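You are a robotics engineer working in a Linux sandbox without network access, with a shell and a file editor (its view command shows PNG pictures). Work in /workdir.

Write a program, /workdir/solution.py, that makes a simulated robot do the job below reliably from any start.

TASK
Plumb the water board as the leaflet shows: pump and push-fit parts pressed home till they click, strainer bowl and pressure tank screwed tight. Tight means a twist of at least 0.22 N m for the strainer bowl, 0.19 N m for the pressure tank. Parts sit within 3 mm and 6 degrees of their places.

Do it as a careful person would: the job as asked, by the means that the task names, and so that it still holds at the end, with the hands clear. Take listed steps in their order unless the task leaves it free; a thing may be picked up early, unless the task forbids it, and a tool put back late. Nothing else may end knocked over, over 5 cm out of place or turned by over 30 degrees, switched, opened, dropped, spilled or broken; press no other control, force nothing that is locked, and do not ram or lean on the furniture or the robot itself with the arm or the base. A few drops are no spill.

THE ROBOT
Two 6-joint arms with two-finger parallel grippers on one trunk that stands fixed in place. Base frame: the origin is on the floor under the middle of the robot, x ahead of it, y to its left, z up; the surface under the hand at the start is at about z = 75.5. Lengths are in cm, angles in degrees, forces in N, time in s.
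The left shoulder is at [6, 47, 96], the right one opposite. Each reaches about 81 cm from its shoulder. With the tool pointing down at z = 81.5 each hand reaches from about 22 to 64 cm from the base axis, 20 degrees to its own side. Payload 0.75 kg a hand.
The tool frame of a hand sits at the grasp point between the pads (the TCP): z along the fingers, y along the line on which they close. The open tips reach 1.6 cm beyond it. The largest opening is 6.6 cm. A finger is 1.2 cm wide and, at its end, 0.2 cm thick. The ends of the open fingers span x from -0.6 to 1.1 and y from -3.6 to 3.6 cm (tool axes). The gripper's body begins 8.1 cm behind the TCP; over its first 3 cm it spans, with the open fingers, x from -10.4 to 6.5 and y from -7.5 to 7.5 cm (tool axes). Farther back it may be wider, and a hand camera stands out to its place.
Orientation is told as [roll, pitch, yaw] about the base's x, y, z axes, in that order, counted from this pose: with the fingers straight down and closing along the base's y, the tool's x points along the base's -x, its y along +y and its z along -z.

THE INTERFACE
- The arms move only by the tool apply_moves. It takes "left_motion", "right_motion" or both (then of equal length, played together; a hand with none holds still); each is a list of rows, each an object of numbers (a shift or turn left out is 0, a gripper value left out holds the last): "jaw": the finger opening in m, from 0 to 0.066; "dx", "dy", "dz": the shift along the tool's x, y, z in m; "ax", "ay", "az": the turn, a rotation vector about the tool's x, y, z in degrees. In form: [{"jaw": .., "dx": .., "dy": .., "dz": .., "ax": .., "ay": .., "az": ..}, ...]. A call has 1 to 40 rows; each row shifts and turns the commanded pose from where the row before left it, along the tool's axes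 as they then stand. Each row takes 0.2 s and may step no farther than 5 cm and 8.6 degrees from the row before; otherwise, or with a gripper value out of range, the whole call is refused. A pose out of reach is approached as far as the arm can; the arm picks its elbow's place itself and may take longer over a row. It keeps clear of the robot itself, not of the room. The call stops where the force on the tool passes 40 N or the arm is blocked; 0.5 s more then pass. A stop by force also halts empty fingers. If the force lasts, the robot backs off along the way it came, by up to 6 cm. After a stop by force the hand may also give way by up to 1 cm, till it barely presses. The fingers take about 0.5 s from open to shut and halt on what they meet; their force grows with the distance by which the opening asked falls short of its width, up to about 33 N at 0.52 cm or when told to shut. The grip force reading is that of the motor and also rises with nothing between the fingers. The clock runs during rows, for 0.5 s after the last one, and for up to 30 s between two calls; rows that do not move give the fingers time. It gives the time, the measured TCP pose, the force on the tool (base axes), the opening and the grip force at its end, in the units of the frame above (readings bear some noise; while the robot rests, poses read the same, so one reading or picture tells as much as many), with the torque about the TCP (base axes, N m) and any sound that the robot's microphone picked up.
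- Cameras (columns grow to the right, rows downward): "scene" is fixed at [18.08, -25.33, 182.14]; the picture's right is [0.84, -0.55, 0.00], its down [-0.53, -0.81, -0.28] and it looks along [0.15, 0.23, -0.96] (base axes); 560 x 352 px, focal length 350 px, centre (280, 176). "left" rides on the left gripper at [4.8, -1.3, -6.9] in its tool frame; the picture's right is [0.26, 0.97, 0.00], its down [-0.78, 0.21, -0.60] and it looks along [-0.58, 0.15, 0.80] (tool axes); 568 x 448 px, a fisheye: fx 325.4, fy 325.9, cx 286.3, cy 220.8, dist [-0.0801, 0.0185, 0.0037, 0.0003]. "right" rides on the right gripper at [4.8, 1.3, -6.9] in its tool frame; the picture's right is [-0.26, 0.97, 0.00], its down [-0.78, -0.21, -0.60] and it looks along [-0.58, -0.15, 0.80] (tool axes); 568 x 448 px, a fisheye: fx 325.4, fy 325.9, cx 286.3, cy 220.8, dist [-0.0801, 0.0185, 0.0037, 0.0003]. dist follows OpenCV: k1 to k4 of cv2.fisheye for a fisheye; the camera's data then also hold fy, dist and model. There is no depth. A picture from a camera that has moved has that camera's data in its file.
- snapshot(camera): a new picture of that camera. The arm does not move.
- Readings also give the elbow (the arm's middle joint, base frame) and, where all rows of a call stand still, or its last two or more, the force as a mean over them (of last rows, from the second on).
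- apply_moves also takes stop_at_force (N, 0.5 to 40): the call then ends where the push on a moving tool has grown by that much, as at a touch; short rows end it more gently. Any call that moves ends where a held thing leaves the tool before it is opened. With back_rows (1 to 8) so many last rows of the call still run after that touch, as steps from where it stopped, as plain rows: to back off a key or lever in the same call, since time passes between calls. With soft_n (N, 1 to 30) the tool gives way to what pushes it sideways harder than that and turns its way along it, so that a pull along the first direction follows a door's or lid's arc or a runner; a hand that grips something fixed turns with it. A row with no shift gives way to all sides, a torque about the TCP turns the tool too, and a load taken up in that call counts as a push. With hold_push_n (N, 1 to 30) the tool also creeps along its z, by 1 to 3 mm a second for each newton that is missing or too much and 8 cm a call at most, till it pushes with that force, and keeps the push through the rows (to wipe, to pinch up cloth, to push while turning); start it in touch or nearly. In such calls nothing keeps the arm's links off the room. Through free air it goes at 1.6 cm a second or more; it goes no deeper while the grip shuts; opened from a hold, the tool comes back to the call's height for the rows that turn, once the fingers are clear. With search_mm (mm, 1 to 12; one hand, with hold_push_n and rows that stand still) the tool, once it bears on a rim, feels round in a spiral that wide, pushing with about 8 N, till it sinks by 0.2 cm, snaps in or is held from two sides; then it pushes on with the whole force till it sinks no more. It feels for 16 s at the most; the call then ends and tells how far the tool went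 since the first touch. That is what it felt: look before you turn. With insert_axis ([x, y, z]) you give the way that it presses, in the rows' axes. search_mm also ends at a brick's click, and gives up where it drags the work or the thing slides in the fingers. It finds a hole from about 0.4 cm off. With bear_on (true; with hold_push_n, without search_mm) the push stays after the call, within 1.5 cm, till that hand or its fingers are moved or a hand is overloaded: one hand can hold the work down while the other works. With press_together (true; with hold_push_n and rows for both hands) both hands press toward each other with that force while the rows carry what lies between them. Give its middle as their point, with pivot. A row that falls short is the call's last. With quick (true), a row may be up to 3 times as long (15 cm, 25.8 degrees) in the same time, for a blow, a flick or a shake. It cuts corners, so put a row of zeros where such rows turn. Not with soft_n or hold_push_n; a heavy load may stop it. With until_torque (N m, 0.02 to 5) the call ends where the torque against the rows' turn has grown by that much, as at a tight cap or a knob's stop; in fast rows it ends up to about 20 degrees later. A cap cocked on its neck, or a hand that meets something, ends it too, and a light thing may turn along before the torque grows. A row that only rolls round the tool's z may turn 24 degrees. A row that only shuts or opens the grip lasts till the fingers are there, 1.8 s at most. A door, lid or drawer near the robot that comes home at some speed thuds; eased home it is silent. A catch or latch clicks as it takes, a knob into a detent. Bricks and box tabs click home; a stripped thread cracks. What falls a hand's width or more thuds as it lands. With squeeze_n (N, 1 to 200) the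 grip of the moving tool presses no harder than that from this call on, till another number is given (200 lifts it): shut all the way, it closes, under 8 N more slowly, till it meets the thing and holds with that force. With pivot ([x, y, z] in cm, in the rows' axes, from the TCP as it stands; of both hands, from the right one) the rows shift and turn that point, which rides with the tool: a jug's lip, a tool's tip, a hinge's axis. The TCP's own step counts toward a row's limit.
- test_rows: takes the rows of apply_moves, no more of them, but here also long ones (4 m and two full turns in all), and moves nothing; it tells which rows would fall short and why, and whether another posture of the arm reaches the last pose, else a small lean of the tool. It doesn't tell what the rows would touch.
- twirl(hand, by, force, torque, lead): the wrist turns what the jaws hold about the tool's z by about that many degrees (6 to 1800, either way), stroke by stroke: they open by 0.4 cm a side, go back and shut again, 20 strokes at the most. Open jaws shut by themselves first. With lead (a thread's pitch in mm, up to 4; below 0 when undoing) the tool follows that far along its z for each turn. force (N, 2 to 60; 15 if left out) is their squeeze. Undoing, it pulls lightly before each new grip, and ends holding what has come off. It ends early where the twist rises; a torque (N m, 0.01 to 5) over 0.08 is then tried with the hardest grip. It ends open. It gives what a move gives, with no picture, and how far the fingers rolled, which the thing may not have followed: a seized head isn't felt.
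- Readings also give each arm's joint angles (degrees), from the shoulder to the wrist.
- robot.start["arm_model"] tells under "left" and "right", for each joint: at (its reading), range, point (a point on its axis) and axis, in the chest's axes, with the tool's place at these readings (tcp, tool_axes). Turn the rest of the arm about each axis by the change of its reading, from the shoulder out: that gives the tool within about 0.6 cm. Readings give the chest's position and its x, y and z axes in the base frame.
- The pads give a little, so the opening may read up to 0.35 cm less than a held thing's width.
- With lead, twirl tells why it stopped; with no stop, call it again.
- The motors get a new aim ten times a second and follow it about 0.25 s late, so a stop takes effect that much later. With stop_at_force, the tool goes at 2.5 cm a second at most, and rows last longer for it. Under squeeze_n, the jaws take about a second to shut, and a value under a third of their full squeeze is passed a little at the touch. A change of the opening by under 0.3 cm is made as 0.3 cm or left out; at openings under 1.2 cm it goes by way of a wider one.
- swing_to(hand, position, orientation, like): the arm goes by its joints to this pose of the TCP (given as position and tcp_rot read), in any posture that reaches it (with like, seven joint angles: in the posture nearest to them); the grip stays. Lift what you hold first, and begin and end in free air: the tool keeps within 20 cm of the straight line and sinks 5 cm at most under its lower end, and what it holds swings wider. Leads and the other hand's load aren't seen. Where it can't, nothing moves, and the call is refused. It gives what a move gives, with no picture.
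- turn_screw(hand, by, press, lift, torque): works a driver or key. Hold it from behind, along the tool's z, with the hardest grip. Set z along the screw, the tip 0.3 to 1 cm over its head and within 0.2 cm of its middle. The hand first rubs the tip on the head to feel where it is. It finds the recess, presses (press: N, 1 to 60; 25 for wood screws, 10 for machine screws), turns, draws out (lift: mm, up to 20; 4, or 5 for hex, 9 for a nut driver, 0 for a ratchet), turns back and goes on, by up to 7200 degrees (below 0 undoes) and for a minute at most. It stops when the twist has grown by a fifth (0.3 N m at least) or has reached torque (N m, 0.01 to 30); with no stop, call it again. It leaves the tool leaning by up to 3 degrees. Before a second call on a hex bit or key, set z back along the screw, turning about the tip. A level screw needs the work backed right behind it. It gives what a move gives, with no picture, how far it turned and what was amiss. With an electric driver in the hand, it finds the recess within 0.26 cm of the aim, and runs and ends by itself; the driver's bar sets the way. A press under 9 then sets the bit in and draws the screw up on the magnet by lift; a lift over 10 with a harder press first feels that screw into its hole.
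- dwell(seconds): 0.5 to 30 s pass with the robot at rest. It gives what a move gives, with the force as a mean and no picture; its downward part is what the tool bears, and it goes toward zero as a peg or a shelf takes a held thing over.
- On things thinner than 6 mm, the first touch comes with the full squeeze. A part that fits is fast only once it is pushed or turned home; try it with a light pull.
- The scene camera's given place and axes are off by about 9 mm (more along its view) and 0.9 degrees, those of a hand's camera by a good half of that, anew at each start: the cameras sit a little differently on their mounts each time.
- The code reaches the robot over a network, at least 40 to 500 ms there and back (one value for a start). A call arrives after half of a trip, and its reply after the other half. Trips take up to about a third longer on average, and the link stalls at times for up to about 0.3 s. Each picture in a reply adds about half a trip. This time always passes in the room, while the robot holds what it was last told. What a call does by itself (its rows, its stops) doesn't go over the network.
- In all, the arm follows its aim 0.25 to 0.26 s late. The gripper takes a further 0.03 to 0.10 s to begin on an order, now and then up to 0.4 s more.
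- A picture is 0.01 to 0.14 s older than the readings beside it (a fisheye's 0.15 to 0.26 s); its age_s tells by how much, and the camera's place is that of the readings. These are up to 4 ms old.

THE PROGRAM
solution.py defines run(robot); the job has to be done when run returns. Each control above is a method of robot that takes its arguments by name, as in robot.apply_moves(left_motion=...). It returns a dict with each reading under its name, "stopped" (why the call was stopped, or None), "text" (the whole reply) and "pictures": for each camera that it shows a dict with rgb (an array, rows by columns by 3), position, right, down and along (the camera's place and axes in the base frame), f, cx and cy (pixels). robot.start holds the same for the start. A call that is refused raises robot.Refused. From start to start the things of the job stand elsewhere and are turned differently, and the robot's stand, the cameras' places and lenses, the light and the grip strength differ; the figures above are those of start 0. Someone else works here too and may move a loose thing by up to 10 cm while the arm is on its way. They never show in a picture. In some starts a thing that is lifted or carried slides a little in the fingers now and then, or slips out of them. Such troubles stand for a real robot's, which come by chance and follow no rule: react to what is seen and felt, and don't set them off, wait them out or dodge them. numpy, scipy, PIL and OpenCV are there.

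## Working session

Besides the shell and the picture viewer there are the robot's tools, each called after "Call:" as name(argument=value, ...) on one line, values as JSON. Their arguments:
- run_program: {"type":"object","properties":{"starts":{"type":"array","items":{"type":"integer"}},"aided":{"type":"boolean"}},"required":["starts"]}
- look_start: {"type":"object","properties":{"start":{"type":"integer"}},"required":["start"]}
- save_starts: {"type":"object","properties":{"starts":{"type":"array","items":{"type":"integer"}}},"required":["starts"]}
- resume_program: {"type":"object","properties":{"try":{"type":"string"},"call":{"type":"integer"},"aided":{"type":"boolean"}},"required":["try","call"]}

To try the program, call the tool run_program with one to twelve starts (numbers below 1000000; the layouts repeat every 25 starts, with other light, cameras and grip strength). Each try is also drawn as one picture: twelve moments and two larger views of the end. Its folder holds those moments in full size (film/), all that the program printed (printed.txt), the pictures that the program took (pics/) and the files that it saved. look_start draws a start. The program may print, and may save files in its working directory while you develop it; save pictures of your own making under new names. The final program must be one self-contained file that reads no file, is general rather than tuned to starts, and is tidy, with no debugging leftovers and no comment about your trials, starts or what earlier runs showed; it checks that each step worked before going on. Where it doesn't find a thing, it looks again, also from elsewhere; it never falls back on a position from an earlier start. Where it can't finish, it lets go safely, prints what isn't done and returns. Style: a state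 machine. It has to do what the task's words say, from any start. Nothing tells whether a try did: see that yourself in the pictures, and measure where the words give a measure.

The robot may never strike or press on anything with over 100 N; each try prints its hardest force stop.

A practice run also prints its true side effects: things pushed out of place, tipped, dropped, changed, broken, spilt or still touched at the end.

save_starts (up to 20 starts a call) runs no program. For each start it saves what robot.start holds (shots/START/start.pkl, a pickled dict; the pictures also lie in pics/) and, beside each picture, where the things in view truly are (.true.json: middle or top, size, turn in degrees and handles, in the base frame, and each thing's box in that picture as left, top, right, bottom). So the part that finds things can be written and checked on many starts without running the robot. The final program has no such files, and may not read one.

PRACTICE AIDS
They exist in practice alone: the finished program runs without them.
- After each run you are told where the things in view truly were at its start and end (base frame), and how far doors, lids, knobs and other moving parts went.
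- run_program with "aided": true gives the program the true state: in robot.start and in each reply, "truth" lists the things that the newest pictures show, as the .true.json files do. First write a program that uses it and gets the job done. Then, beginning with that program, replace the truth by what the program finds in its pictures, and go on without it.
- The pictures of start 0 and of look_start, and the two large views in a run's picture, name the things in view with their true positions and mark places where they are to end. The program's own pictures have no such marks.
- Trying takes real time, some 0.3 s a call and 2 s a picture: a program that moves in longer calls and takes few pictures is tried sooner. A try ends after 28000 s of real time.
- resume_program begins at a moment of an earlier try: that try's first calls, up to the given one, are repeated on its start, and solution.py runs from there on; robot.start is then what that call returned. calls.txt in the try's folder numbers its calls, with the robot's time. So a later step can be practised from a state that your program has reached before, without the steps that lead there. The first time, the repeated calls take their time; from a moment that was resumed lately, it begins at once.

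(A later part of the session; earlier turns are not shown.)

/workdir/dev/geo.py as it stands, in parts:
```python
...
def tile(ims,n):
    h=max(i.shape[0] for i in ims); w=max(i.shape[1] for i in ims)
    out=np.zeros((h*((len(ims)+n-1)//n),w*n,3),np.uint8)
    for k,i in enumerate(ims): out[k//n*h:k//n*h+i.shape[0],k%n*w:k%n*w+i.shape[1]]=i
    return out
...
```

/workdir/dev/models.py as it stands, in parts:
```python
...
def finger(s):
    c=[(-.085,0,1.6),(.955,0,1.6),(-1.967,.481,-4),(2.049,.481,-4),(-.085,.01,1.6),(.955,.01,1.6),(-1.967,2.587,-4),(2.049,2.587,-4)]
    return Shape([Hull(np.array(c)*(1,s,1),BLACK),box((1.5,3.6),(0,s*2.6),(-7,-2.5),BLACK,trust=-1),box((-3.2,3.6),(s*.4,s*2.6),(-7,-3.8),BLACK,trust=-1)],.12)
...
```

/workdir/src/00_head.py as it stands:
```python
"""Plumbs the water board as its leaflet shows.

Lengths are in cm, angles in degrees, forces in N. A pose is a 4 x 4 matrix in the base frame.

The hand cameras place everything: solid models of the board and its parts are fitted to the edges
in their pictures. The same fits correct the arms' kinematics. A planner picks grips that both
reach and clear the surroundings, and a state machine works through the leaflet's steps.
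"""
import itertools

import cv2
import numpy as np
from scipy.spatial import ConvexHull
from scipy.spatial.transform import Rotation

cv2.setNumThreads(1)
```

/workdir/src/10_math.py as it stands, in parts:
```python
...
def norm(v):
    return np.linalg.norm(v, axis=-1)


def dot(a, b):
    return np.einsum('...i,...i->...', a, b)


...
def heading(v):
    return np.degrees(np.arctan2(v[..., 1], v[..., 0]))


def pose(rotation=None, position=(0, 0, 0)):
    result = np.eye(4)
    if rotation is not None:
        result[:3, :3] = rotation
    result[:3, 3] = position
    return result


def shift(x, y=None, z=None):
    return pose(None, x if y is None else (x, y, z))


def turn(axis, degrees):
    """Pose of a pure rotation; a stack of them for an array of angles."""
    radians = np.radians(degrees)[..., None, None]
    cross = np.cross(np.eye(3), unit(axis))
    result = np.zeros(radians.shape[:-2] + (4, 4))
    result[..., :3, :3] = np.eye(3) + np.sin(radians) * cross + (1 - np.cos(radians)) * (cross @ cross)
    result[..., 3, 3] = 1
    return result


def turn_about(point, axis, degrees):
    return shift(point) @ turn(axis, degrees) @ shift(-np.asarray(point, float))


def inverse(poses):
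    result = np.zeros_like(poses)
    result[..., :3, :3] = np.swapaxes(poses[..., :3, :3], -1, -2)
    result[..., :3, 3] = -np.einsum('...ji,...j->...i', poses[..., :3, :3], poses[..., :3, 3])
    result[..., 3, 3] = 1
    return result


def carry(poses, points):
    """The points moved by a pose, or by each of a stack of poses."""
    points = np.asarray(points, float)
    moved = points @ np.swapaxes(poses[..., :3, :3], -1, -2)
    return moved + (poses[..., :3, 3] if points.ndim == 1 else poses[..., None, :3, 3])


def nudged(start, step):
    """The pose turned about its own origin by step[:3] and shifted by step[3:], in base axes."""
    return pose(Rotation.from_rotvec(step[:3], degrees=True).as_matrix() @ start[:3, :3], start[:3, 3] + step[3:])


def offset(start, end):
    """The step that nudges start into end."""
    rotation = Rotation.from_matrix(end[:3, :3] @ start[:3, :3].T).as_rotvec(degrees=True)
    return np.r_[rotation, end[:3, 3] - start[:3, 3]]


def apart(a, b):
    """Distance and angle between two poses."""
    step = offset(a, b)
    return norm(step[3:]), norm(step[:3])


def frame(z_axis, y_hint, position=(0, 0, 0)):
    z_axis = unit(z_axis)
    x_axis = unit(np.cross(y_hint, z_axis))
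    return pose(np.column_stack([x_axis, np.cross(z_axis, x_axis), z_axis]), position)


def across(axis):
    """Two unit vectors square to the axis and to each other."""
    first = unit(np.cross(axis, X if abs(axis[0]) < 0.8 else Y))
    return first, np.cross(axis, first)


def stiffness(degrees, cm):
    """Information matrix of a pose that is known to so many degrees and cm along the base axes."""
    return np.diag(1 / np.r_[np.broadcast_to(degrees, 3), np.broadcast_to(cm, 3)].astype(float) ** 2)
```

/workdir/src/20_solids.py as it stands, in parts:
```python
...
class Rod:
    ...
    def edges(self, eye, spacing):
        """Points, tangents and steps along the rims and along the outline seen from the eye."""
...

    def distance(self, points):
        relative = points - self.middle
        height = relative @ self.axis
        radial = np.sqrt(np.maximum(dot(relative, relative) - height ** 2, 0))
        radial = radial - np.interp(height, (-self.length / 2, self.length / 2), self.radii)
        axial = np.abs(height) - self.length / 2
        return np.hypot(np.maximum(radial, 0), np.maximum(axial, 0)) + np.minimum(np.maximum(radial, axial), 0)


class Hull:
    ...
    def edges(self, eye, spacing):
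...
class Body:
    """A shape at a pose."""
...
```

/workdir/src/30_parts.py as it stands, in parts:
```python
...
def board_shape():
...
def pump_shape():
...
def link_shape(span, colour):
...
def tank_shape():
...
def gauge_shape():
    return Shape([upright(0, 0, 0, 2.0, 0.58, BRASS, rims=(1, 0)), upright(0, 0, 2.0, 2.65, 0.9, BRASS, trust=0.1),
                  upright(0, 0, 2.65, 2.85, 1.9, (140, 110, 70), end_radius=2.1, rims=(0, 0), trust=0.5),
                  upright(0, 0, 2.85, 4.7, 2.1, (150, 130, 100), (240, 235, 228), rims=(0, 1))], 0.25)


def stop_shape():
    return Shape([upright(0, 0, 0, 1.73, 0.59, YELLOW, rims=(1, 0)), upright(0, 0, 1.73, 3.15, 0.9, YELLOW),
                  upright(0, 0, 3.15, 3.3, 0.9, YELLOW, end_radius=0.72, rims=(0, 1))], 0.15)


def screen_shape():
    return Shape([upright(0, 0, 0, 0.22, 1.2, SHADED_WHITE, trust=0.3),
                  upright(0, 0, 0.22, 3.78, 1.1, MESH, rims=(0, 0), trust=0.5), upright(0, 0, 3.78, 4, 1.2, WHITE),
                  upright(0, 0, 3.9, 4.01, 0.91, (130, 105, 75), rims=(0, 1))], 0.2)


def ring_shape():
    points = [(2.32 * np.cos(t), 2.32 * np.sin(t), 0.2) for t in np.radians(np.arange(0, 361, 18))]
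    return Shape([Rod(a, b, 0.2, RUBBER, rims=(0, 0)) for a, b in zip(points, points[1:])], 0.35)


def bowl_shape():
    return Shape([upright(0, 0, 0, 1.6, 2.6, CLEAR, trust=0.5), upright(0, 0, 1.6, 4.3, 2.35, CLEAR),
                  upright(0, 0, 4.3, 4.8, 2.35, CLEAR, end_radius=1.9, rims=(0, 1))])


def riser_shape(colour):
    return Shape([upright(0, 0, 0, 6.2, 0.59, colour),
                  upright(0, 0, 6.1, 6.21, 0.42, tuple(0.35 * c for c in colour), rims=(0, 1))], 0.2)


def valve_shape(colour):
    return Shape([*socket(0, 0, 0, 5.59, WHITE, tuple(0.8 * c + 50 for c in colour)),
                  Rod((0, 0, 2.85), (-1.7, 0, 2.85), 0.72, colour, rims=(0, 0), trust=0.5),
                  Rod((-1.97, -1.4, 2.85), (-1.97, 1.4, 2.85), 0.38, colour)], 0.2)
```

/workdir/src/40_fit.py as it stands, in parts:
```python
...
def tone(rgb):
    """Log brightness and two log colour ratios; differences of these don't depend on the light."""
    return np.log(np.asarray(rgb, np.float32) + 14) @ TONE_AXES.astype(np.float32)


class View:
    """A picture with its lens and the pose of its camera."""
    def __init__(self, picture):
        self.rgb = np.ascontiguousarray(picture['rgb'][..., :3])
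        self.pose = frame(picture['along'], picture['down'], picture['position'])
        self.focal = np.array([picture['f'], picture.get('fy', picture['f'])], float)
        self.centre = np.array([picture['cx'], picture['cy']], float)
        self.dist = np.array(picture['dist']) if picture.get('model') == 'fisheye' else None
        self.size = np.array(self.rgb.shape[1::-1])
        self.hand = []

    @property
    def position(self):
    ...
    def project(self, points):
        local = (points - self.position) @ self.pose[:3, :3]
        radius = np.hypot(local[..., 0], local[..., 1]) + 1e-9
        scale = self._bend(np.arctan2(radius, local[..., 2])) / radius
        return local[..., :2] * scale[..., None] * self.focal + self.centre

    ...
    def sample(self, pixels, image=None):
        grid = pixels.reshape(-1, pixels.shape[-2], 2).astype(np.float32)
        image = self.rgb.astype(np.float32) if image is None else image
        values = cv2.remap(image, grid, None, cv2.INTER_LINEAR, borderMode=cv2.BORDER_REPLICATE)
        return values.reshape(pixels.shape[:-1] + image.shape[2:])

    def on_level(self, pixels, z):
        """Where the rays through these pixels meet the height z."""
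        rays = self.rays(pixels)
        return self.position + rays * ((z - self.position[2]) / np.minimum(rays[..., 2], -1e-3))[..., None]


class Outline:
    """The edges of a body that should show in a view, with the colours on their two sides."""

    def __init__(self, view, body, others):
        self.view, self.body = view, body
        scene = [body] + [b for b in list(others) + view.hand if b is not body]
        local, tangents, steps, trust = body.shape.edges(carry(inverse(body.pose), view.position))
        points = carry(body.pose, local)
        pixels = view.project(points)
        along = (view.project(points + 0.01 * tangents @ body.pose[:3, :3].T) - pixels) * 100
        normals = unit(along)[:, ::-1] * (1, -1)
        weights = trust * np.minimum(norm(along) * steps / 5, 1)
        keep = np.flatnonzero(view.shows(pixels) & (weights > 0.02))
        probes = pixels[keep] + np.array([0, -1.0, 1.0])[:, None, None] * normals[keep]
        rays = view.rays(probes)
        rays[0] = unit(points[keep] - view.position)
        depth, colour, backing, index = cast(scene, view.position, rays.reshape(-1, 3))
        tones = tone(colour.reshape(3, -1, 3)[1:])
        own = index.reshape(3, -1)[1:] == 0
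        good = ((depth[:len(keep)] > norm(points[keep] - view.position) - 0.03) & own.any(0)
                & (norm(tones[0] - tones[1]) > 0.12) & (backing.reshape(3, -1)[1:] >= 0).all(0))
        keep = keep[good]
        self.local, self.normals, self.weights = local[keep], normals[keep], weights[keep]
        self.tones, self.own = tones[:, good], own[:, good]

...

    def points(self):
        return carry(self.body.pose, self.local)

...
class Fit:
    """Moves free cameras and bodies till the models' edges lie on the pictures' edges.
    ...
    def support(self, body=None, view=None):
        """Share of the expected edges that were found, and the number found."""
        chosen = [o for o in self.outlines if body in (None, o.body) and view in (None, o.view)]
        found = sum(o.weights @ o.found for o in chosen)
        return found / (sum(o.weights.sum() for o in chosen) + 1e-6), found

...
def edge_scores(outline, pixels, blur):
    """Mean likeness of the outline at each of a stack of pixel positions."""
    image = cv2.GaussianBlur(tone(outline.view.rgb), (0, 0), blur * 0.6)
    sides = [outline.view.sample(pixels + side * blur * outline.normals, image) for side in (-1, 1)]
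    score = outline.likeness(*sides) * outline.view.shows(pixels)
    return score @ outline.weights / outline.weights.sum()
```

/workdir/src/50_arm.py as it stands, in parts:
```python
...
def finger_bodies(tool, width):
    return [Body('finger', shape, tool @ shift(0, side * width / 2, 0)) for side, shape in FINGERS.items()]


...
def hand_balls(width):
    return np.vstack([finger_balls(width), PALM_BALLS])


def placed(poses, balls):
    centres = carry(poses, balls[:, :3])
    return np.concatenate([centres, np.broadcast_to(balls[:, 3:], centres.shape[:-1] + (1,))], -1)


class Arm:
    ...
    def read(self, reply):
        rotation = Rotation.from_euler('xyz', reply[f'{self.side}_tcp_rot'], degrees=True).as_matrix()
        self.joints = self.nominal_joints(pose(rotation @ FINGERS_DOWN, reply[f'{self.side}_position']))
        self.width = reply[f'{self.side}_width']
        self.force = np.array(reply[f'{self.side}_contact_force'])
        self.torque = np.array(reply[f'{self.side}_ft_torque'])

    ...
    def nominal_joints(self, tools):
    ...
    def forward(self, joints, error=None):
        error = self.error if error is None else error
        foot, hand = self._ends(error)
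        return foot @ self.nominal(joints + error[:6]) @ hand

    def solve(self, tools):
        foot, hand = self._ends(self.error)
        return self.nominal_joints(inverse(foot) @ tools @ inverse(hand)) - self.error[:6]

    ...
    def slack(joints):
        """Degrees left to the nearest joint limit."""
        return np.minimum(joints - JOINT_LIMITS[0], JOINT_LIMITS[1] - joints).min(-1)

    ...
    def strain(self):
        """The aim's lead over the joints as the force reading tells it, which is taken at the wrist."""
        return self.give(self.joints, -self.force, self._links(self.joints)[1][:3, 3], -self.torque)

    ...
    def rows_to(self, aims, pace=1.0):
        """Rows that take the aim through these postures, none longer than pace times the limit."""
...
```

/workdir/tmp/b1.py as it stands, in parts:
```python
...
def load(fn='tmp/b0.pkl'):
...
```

```bash
cd /workdir; python3 - <<'EOF'
s=open('src/20_solids.py').read()
s=s.replace('''    def distance(self, points):
        return np.min([s.distance(points) for s in self.solids], axis=0)
''','''    def distance(self, points, within):
        """Distance of each point from the shape; exact only where it is under within."""
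        result = np.array(np.broadcast_to(within, len(points)), float)
        for solid in self.solids:
            near = np.flatnonzero(norm(points - solid.middle) - solid.reach < result)
            if len(near):
                result[near] = np.minimum(result[near], solid.distance(points[near]))
        return result

    @functools.cached_property
    def marks(self):
        """Points spread evenly over the shape's edges."""
        points = np.vstack([self.edges(self.middle + 1000 * eye)[0] for eye in (X + 0.1 * Z, Y + 0.1 * Z)])
        chosen, gaps = [], norm(points - self.middle) + 100
        for _ in range(40):
            chosen.append(points[gaps.argmax()])
            gaps = np.minimum(gaps, norm(points - chosen[-1]))
        return np.array(chosen)
''').replace('''    def distance(self, points):
        return self.shape.distance(carry(inverse(self.pose), points))
''','''    def distance(self, points, within):
        return self.shape.distance(carry(inverse(self.pose), points), within)
''')
open('src/20_solids.py','w').write(s)
s=open('src/00_head.py').read().replace('import itertools','import functools\nimport itertools')
open('src/00_head.py','w').write(s)
EOF
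cat > src/35_jobs.py <<'EOF'
# ---------------------------------------------------------------- parts, their grips and their seats

PAD = np.array([0.35, 0.0, 0.9])         # where a part sits between the finger pads, in the tool frame
LEANS, SPINS = np.arange(0, 181, 10), np.arange(0, 360, 10)


class Part(Body):
    """A loose part.

    seat is its place in the board's frame, depth how far it sinks into that place, and joint how it
    is fixed there. handles are the round stretches where it may be gripped: middle, axis, diameter
    and a cost. folds tells how often it looks the same in a full turn about its z; 0 means round.
    """

    def __init__(self, name, shape, seat, depth, joint, handles, folds=0, squeeze=200, weight=0.2):
        super().__init__(name, shape)
        self.seat, self.depth, self.joint, self.handles = seat, depth, joint, handles
        self.folds, self.squeeze, self.weight = folds, squeeze, weight
        self.fitted = False

    @functools.cached_property
    def grips(self):
        return Grips(self)


class Grips:
    """All ways to hold a part, as poses of the tool in its frame, with the spins about a handle side by side."""

    def __init__(self, part):
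        poses, widths, costs = [], [], []
        for middle, axis, diameter, cost in part.handles:
            base = frame(axis, across(axis)[0], middle) @ turn(Z, SPINS)
            for lean, roll in itertools.product(LEANS, (0, 180)):
                poses.append(base @ turn(Y, 180 - lean) @ turn(Z, roll) @ shift(-PAD))
                widths.append(np.full(len(SPINS), diameter))
                costs.append(np.full(len(SPINS), cost, float))
        self.poses, self.widths, self.costs = (np.concatenate(column) for column in (poses, widths, costs))
        self.openings = np.minimum(self.widths + 1.4, OPEN)
        for width in np.unique(self.widths):
            chosen = np.flatnonzero(self.widths == width)
            for jaw in (width + 0.3, self.openings[chosen[0]]):
                balls = placed(self.poses[chosen], hand_balls(jaw))
                gaps = part.shape.distance(balls[..., :3].reshape(-1, 3), 5.0).reshape(balls.shape[:2]) - balls[..., 3]
                self.costs[chosen[gaps.min(1) < 0]] = np.inf


def make_parts():
    """The parts in the leaflet's order."""
    def port(name, z):
        return shift(MANIFOLD_X, PORTS[name], z)

    def link(name, span, colour, seat):
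        handles = [((0, 0, 4.05), Y, 1.16, 0)] + [((0, k * span / 2, 3.6), Z, 2.06, 3) for k in (-1, 1)]
        return Part(name, link_shape(span, colour), seat, 1.7, 'push', handles, folds=2)

    stem = PORT_TOP - 1.72
    parts = [
        Part('pump', pump_shape(), shift(*CRADLE, 0), 0.8, 'push', [((0, 0.3, 3.68), Y, 4.88, 0)], folds=1, weight=4),
        Part('screen', screen_shape(), shift(*STRAINER, 2.6), 0.9, 'set', [((0, 0, 3.2), Z, 2.3, 0)], squeeze=6),
        Part('ring', ring_shape(), shift(*STRAINER, 2.22), 1.3, 'set', [((0, 0, 0.7), Z, 5.0, 0)], squeeze=2),
        Part('bowl', bowl_shape(), shift(*STRAINER, 2.5), 1.0, 'screw', [((0, 0, 3.2), Z, 4.7, 0)]),
        link('short link', 7.5, BLACK, shift(MANIFOLD_X - 3.75, PORTS['link'], stem) @ turn(Z, 90)),
        link('long link', 9.0, PAINTS['blue'], shift(OUTLET[0], OUTLET[1] - 4.5, stem)),
        Part('tank', tank_shape(), port('tank', 3.03), 1.05, 'screw',
             [((0, 0, 9.3), Z, 5.58, 0), ((0, 0, 7.0), Z, 5.58, 0), ((0, 0, 4.5), Z, 5.58, 1)], weight=1.5),
        Part('stop', stop_shape(), port('stop', stem), 1.7, 'push', [((0, 0, 2.65), Z, 1.8, 0), ((0, 0, 0.7), Z, 1.18, 1)]),
        Part('gauge', gauge_shape(), port('gauge', stem), 1.7, 'push', [((0, 0, 3.7), Z, 4.2, 0), ((0, 0, 0.8), Z, 1.16, 1)])]
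    parts += [Part(f'{colour} riser', riser_shape(PAINTS[colour]), port(colour, stem), 1.7, 'push',
                   [((0, 0, 4.8), Z, 1.18, 0), ((0, 0, 3.4), Z, 1.18, 0.5), ((0, 0, 1.4), Z, 1.18, 0.5)])
              for colour in ('green', 'red', 'blue')]
    parts += [Part(f'{colour} valve', valve_shape(PAINTS[colour]), port(colour, stem + 4.5), 1.7, 'push',
                   [((0, 0, 4.5), Z, 2.16, 0), ((0, 0, 1.1), Z, 2.16, 1)], folds=1)
              for colour in ('green', 'red', 'blue')]
    return parts
EOF
cat > src/55_rig.py <<'EOF'
# ---------------------------------------------------------------- moving among things

class Trouble(Exception):
    """A step can't go on as planned."""


class Rig:
    """Both arms, the things around them, and the moves that keep clear of those."""

    def __init__(self, robot):
        self.robot = robot
        self.left, self.right = self.arms = [Arm(side, robot.start) for side in ('left', 'right')]
        self.bodies = []
        self.heard = ''

    def other(self, arm):
        return self.right if arm is self.left else self.left

    # -- clearance

    def gaps(self, balls, skip=(), within=3.0):
        """The smallest gap between each set of balls and the table or the things on it."""
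        flat = balls.reshape(-1, 4)
        gaps = np.minimum(flat[:, 2] - flat[:, 3] - TABLE, within)
        for body in self.bodies:
            if body.pose is not None and body not in skip:
                near = np.flatnonzero(norm(flat[:, :3] - body.middle) - flat[:, 3] < body.shape.reach + gaps)
                if len(near):
                    gaps[near] = body.distance(flat[near, :3], gaps[near] + flat[near, 3]) - flat[near, 3]
        return gaps.reshape(balls.shape[:-1]).min(-1)

    def clearance(self, arm, postures, width):
        """The gap between an arm with its load and everything else, at each of a stack of postures."""
        balls, other = arm.balls(postures, width), self.other(arm)
        if arm.load:
            marks = np.c_[carry(inverse(arm.grip), arm.load.shape.marks), np.zeros(len(arm.load.shape.marks))]
            balls = np.concatenate([balls, placed(arm.forward(postures), marks)], -2)
        return np.minimum(self.gaps(balls, [arm.load]), ball_gaps(balls, other.balls(other.joints, other.width)))

    # -- calls

    def play(self, arm, rows, **options):
        """Plays the rows; tells why the robot stopped, if it did."""
        for first in range(0, len(rows), 40):
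            reply = self.robot.apply_moves(**{f'{arm.side}_motion': rows[first:first + 40]}, **options)
            self.take(reply)
            if reply['stopped']:
                arm.aim = arm.joints + arm.lag(arm.joints, 0) + arm.strain()
                return reply['stopped']
        return None

    def take(self, reply):
        self.heard += ' '.join(line for line in reply['text'].lower().splitlines() if 'sound' in line or 'hear' in line)
        for arm in self.arms:
            arm.read(reply)
            if arm.load:
                arm.load.pose = arm.tool @ inverse(arm.grip)

    def move(self, arm, postures, pace=1.0, jaw=None, rest=0, **options):
        """Moves through the postures in free air, leading each joint by what its friction holds back."""
        aims, here, directions = [], arm.joints, np.full(6, np.nan)
        for posture in postures:
            before, directions = directions, np.clip((posture - here) / 0.08, -1, 1)
            if pace < 0.5 and not np.allclose(before, directions, atol=0.5):
                aims.append(here + arm.lag(here, directions))
            aims.append(posture + arm.lag(posture, directions))
            here = posture
        before = arm.joints
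        rows = arm.rows_to(aims, pace) + [{}] * rest
        if jaw is not None:
            rows[0]['jaw'] = jaw / 100
        stopped = self.play(arm, rows, **options)
        if not stopped:
            slid = np.abs(arm.joints - (before if len(postures) == 1 else postures[-2])) > 0.15
            arm.aim = np.where(slid, arm.joints + arm.lag(arm.joints, directions), arm.aim)
        return stopped

    def line(self, arm, goal, pace=0.2, **options):
        """Moves the tool straight to the goal."""
        start, step = arm.tool, offset(arm.tool, goal)
        count = int(np.ceil(max(norm(step[3:]) / 2.5, norm(step[:3]) / 8, 0.1)))
        postures = arm.solve(np.array([nudged(start, step * (k + 1) / count) for k in range(count)]))
        if arm.slack(postures).min() < -4:
            raise Trouble('a straight move is out of reach')
        return self.move(arm, postures, pace, **options)

    def settle(self, arm, goal, within=0.05, tries=3):
        for _ in range(tries):
            distance, degrees = apart(arm.tool, goal)
            if distance < within and degrees < 10 * within:
                return
            self.line(arm, goal, rest=1)

    def grip(self, arm, jaw, squeeze=200):
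        self.play(arm, [{'jaw': jaw / 100}, {}], squeeze_n=squeeze)

    # -- routes

    def travel(self, arm, goal, jaw=None):
        """Goes to the posture by a clear route."""
        width = max(arm.width, jaw or 0)
        if self.move(arm, self.route(arm, goal, width), pace=0.8 if arm.load else 1.0, jaw=jaw):
            raise Trouble(f'the {arm.side} arm was stopped on its way')

    def route(self, arm, goal, width):
        ends = np.array([arm.joints, goal])
        tips = arm.forward(ends)[:, :3, 3]
        room = self.clearance(arm, ends, width)

        @functools.cache
        def clear(first, last):
            first, last = np.array(first), np.array(last)
            count = int(np.ceil(np.abs(last - first) @ (1.2, 1.2, 0.9, 0.3, 0.4, 0.2) / 2)) + 1
            postures = first + np.linspace(0, 1, count + 1)[:, None] * (last - first)
            away = norm(arm.forward(postures)[:, None, :3, 3] - tips)
            wanted = np.minimum((np.minimum(room, 1.5) - 0.15 + 0.15 * away).min(1), 2.5)
            return (self.clearance(arm, postures, width) >= wanted).all()

        def detours():
            yield []
            lifts = np.array([(0, -1, 0, 0, 0.5, 0), (0, -1.5, 1, 0, 0.3, 0)])
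            for first, last in sorted(itertools.product((0, 4, 8, 14, 22, 32), repeat=2), key=sum)[1:]:
                for lift in lifts:
                    yield [end + size * lift for end, size in zip(ends, (first, last)) if size]
            random = np.random.default_rng(0)
            for _ in range(40):
                near = ends + random.normal(size=(2, 6)) * (6, 4, 6, 5, 5, 5) + random.uniform(0, 15, (2, 1)) * lifts[1]
                yield [near[0], ends.mean(0) + random.normal(size=6) * 15 + 35 * lifts[1], near[1]]

        for detour in detours():
            path = [tuple(ends[0]), *(tuple(np.clip(q, *JOINT_LIMITS)) for q in detour), tuple(goal)]
            if all(clear(first, last) for first, last in zip(path, path[1:])):
                return np.array(path[1:])
        raise Trouble(f'no clear route for the {arm.side} arm')

    def park(self, arm):
        """Draws the arm up and out of the other's way."""
        home = np.array([10, -25, 115, 0, 70, 0], float)
        if np.abs(arm.joints - home)[:3].max() > 5:
            self.travel(arm, home)


def ball_gaps(balls, others):
    """The smallest gap between each set of balls and one other set."""
    gaps = cdist(balls[..., :3].reshape(-1, 3), others[:, :3]) - others[:, 3]
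    return (gaps.min(1).reshape(balls.shape[:-1]) - balls[..., 3]).min(-1)
EOF
sed -i 's/^from scipy.spatial.transform/from scipy.spatial.distance import cdist\nfrom scipy.spatial.transform/' src/00_head.py
cat > src/60_eyes.py <<'EOF'
# ---------------------------------------------------------------- looking and calibrating

LEVEL = stiffness((0.01, 0.01, 10), (3, 3, 0.003))          # a thing that may only slide and turn on its support


def best_pose(view, body, others, poses, blur, samples=160):
    """Scores of a stack of poses of the body, judged by the edges that it shows at its own pose."""
    outline = Outline(view, body, others, hidden_by_hand=False)
    if len(outline) < 8:
        return np.zeros(len(poses))
    outline.thin(samples)
    return np.concatenate([edge_scores(outline, view.project(carry(chunk, outline.local)), blur)
                           for chunk in np.array_split(poses, len(poses) // 1500 + 1)])


class Eyes:
    """Takes pictures, and learns from them where the cameras and the hands truly are."""

    def __init__(self, rig):
        self.rig = rig
        self.board = Body('board', board_shape())
        self.sightings = []

    def view(self, arm, picture=None):
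        """A new picture of an arm's camera, placed by the arm's calibration."""
        view = View(picture or self.rig.robot.snapshot(camera=arm.side)['pictures'][arm.side])
        arm.joints = arm.nominal_joints(view.pose @ inverse(arm.stated_mount))
        if arm.load:
            arm.load.pose = arm.tool @ inverse(arm.grip)
        view.arm, view.joints, view.width = arm, arm.joints, arm.width
        self.place(view)
        return view

    @staticmethod
    def place(view, camera=None):
        arm = view.arm
        view.pose = arm.forward(view.joints) @ arm.mount if camera is None else camera
        view.hand = finger_bodies(view.pose @ inverse(arm.mount), view.width)

    def fit_mount(self, view, search=False):
        """Corrects the camera's place on the hand by the outline of the open fingers."""
        arm = view.arm
        fingers, view.pose, view.hand = finger_bodies(np.eye(4), view.width), arm.mount, []
        if search:
            steps = np.array(list(itertools.product(np.arange(-1.2, 1.21, 0.1), np.arange(-1.1, 1.11, 0.1),
                                                    np.arange(-1.2, 1.21, 0.3))))
            scores = sum(best_pose(view, finger, fingers, translations(-steps) @ finger.pose, 3) for finger in fingers)
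            view.pose = shift(steps[(scores - 0.02 * dot(steps, steps)).argmax()]) @ arm.mount
        fit = Fit([view], fingers, {view: arm.mount_information}, anchors={view: arm.mount}, spreads=(5, 2.5, 1.5))
        if fit.support()[0] > 0.5:
            arm.mount, arm.mount_information = view.pose, arm.mount_information + 0.2 * fit.seen
        self.place(view)

    def find_board(self, view):
        """Searches the whole working area for the board."""
        board, found = self.board, []
        board.pose = shift(48, 0, BOARD_TOP)
        places = translations([(x, y, BOARD_TOP) for x in np.arange(36, 60.1, 1) for y in np.arange(-22, 20.1, 1)])
        tip = view.arm.forward(view.joints)[:3, 3]
        poses = np.concatenate([turn_about(tip, Z, yaw) @ places for yaw in (-8, -4, 0, 4, 8)])
        scores = best_pose(view, board, [], poses, 7)
        for _ in range(5):
            board.pose = poses[scores.argmax()]
            scores[norm(poses[:, :3, 3] - board.position) < 2.5] = 0
            fit = Fit([view], [board], {board: stiffness(3, 1.5)}, spreads=(16, 10, 6, 3, 1.5))
            found.append((fit.support()[1] * (fit.support()[0] > 0.5), board.pose))
        count, seen = max(found, key=lambda item: item[0])
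        board.pose = shift(*seen[:2, 3], BOARD_TOP) @ turn(Z, heading(seen[:3, 0]))
        if count < 60:
            board.pose = None
            return False
        self.place(view, board.pose @ inverse(seen) @ view.pose)
        return self.sight(view, rough=False)

    def sight(self, view, rough=True):
        """Notes where the camera is by the board, to calibrate the arm by."""
        if rough:
            tip = view.arm.forward(view.joints)[:3, 3]
            steps = np.array(list(itertools.product(np.arange(-6, 6.1, 1.2), np.arange(-6, 6.1, 1.2), range(-8, 9, 2))))
            turns = np.array([nudged(shift(tip), np.r_[step, 0, 0, 0]) for step in steps]) @ shift(-tip)
            scores = best_pose(view, self.board, [], turns @ self.board.pose, 5) - 2e-4 * dot(steps, steps)
            self.place(view, inverse(turns[scores.argmax()]) @ view.pose)
        fit = Fit([view], [self.board], {view: stiffness(2, 1)}, self.rig.bodies,
                  spreads=(12, 7, 4, 2, 1.3) if rough else (5, 2.5, 1.3))
        share, count = fit.support()
        self.place(view, view.pose)
        if share < 0.5 or count < 50:
            return False
        self.note(view, fit.seen)
        return True

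    def note(self, view, information):
        floor = np.linalg.inv(stiffness(0.1, 0.04))
        information = np.linalg.solve(np.eye(6) + information @ floor, information)
        self.sightings.append((view.arm, view.joints, inverse(self.board.pose) @ view.pose,
                               (information + information.T) / 2))

    def calibrate(self, move_board):
        """Finds the errors of both arms, and the board's place, that best explain all sightings."""
        arms, size = self.rig.arms, len(ERROR_SPREAD)
        spread = np.r_[ERROR_SPREAD, ERROR_SPREAD, np.full(3, 10 if move_board else 1e-4)]
        owners, joints, cameras, informations = (np.array(column) for column in zip(*self.sightings))

        def board_at(x):
            return nudged(self.board.pose, np.r_[0, 0, x[-1], x[-3:-1], 0])

        def misses(x):
            expected = np.zeros(cameras.shape)
            for arm, error in zip(arms, x[:2 * size].reshape(2, size)):
                expected[owners == arm] = arm.forward(joints[owners == arm], error) @ arm.mount
            return offset(expected, board_at(x) @ cameras)

        x = np.r_[arms[0].error, arms[1].error, 0, 0, 0]
        for _ in range(4 if move_board else 1):
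            here = misses(x)
            jacobian = np.stack([(misses(x + 1e-3 * e) - here) / 1e-3 for e in np.eye(len(x))], -1)
            weights = informations / np.sqrt(1 + np.einsum('ni,nij,nj->n', here, informations, here) / 12)[:, None, None]
            matrix = np.einsum('nia,nij,njb->ab', jacobian, weights, jacobian, optimize=True) + np.diag(spread ** -2)
            x = x - np.linalg.solve(matrix, np.einsum('nia,nij,nj->a', jacobian, weights, here) + x / spread ** 2)
        arms[0].error, arms[1].error = x[:2 * size].reshape(2, size)
        self.board.pose = board_at(x)
        return misses(np.r_[x[:-3], 0, 0, 0])
EOF
python3 - <<'EOF'
s=open('/workdir/src/10_math.py').read()
s=s.replace('''def turn(axis''','''def translations(steps):
    result = np.tile(np.eye(4), (len(steps), 1, 1))
    result[:, :3, 3] = steps
    return result


def turn(axis''').replace('''    rotation = Rotation.from_matrix(end[:3, :3] @ start[:3, :3].T).as_rotvec(degrees=True)
    return np.r_[rotation, end[:3, 3] - start[:3, 3]]''','''    rotation = Rotation.from_matrix(end[..., :3, :3] @ np.swapaxes(start[..., :3, :3], -1, -2))
    return np.concatenate([rotation.as_rotvec(degrees=True), end[..., :3, 3] - start[..., :3, 3]], -1)''')
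open('/workdir/src/10_math.py','w').write(s)
s=open('/workdir/src/40_fit.py').read()
s=s.replace('''    def __init__(self, view, body, others):
        self.view, self.body = view, body
        scene = [body] + [b for b in list(others) + view.hand if b is not body]''','''    def __init__(self, view, body, others, hidden_by_hand=True):
        self.view, self.body = view, body
        scene = [body] + [b for b in [*others, *view.hand * hidden_by_hand] if b is not body and b.pose is not None]''')
s=s.replace('''    def points(self):''','''    def thin(self, count):
        """Keeps about so many samples, of equal weight."""
        total = np.cumsum(self.weights)
        keep = np.searchsorted(total, (np.arange(count) + 0.5) / count * total[-1])
        keep, self.weights = np.unique(keep, return_counts=True)
        self.local, self.normals = self.local[keep], self.normals[keep]
        self.tones, self.own = self.tones[:, keep], self.own[:, keep]

    def points(self):''')
s=s.replace('''        self.hand = []

''','''        self.hand, self.blurred = [], {}

''',1)
s=s.replace('''        image = self.rgb.astype(np.float32) if image is None else image
''','''        image = self.rgb.astype(np.float32) if image is None else image
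''')
s=s.replace('''    image = cv2.GaussianBlur(tone(outline.view.rgb), (0, 0), blur * 0.6)
''','''    image = outline.view.tones(blur)
''').replace('''    def on_level(''','''    def tones(self, blur):
        if blur not in self.blurred:
            self.blurred = {blur: cv2.GaussianBlur(tone(self.rgb), (0, 0), blur * 0.6)}
        return self.blurred[blur]

    def on_level(''')
open('/workdir/src/40_fit.py','w').write(s)
EOF
cat > tmp/t1.py <<'EOF'
import sys; sys.path.insert(0,'dev')
from S import *
class R: pass
for s in eval(sys.argv[1]):
    r=R(); r.start=start(s); rig=Rig(r); e=Eyes(rig); t=time.time(); V=[]
    for a in rig.arms:
        v=e.view(a,r.start['pictures'][a.side]); e.fit_mount(v,True); V.append(v)
    ok=e.find_board(V[1]); t1=time.time()-t
    if ok:
        e.calibrate(True); e.place(V[0]); ok2=e.sight(V[0]); e.calibrate(True)
        print(s,e.board.position,heading(e.board.pose[:3,0]).round(1),ok2,round(t1,1),round(time.time()-t,1),r.start['right_position'])
    else: print(s,'not found')
EOF
python3 tmp/t1.py "range(25)"
```

```text
0 [42.63 -0.44 75.5 ] -2.5 False 1.4 1.7 [35.26, -2.63, 97.07]
1 [53.56  0.51 75.5 ] 2.9 True 1.4 1.7 [35.25, -3.12, 99.84]
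2 [52.49 -5.2  75.5 ] -1.8 False 1.3 1.7 [34.39, -8.33, 99.37]
3 [ 47.24 -14.98  75.5 ] -1.7 True 1.4 1.7 [33.65, -10.88, 99.92]
4 not found
5 [ 47.69 -14.6   75.5 ] 0.1 True 1.5 1.9 [34.44, -8.12, 99.27]
6 [43.32  9.69 75.5 ] 0.7 True 1.4 1.7 [28.93, 1.78, 100.24]
7 [53.7   9.62 75.5 ] 1.0 True 1.3 1.7 [28.87, 2.57, 99.65]
8 [48.2  -0.77 75.5 ] -1.0 False 1.4 1.7 [35.31, -2.13, 97.07]
9 [48.25  0.55 75.5 ] -0.0 True 1.3 1.7 [35.35, -1.37, 97.03]
10 [47.05  5.74 75.5 ] 2.4 False 1.3 1.7 [28.9, 2.02, 100.2]
11 [53.58 -1.11 75.5 ] -2.2 False 1.4 1.7 [35.27, -2.81, 97.05]
12 [42.89  0.13 75.5 ] -0.2 True 1.4 1.7 [35.37, 0.49, 97.01]
13 [48.13  5.47 75.5 ] 0.9 True 1.3 1.7 [35.33, 0.99, 97.08]
14 [48.19  4.06 75.5 ] -0.9 True 1.4 1.7 [35.16, -3.4, 97.15]
15 [48.08  0.25 75.5 ] 1.5 True 1.4 1.7 [35.29, -2.7, 97.08]
16 [47.47 -0.07 75.5 ] -0.9 True 1.5 1.8 [35.31, -2.67, 101.52]
17 [53.57 -0.19 75.5 ] 0.1 False 1.4 1.8 [35.32, -1.48, 97.05]
18 [ 47.96 -14.86  75.5 ] 1.2 False 1.4 1.6 [34.03, -9.77, 102.9]
19 [49.45  3.14 75.5 ] -3.7 False 1.3 1.7 [35.37, 1.14, 97.02]
20 [48.55  4.49 75.5 ] 1.1 True 1.3 1.6 [28.98, -0.58, 104.33]
21 [ 47.51 -15.94  75.5 ] -2.1 False 1.3 1.6 [26.54, -11.67, 108.58]
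22 [49.8   3.47 75.5 ] -2.4 False 1.3 1.7 [35.12, -3.84, 97.1]
23 [53.2   0.22 75.5 ] 0.4 False 1.3 1.6 [35.15, -3.82, 97.13]
24 [ 46.93 -15.24  75.5 ] -1.7 True 1.4 1.7 [34.38, -8.53, 99.19]
```

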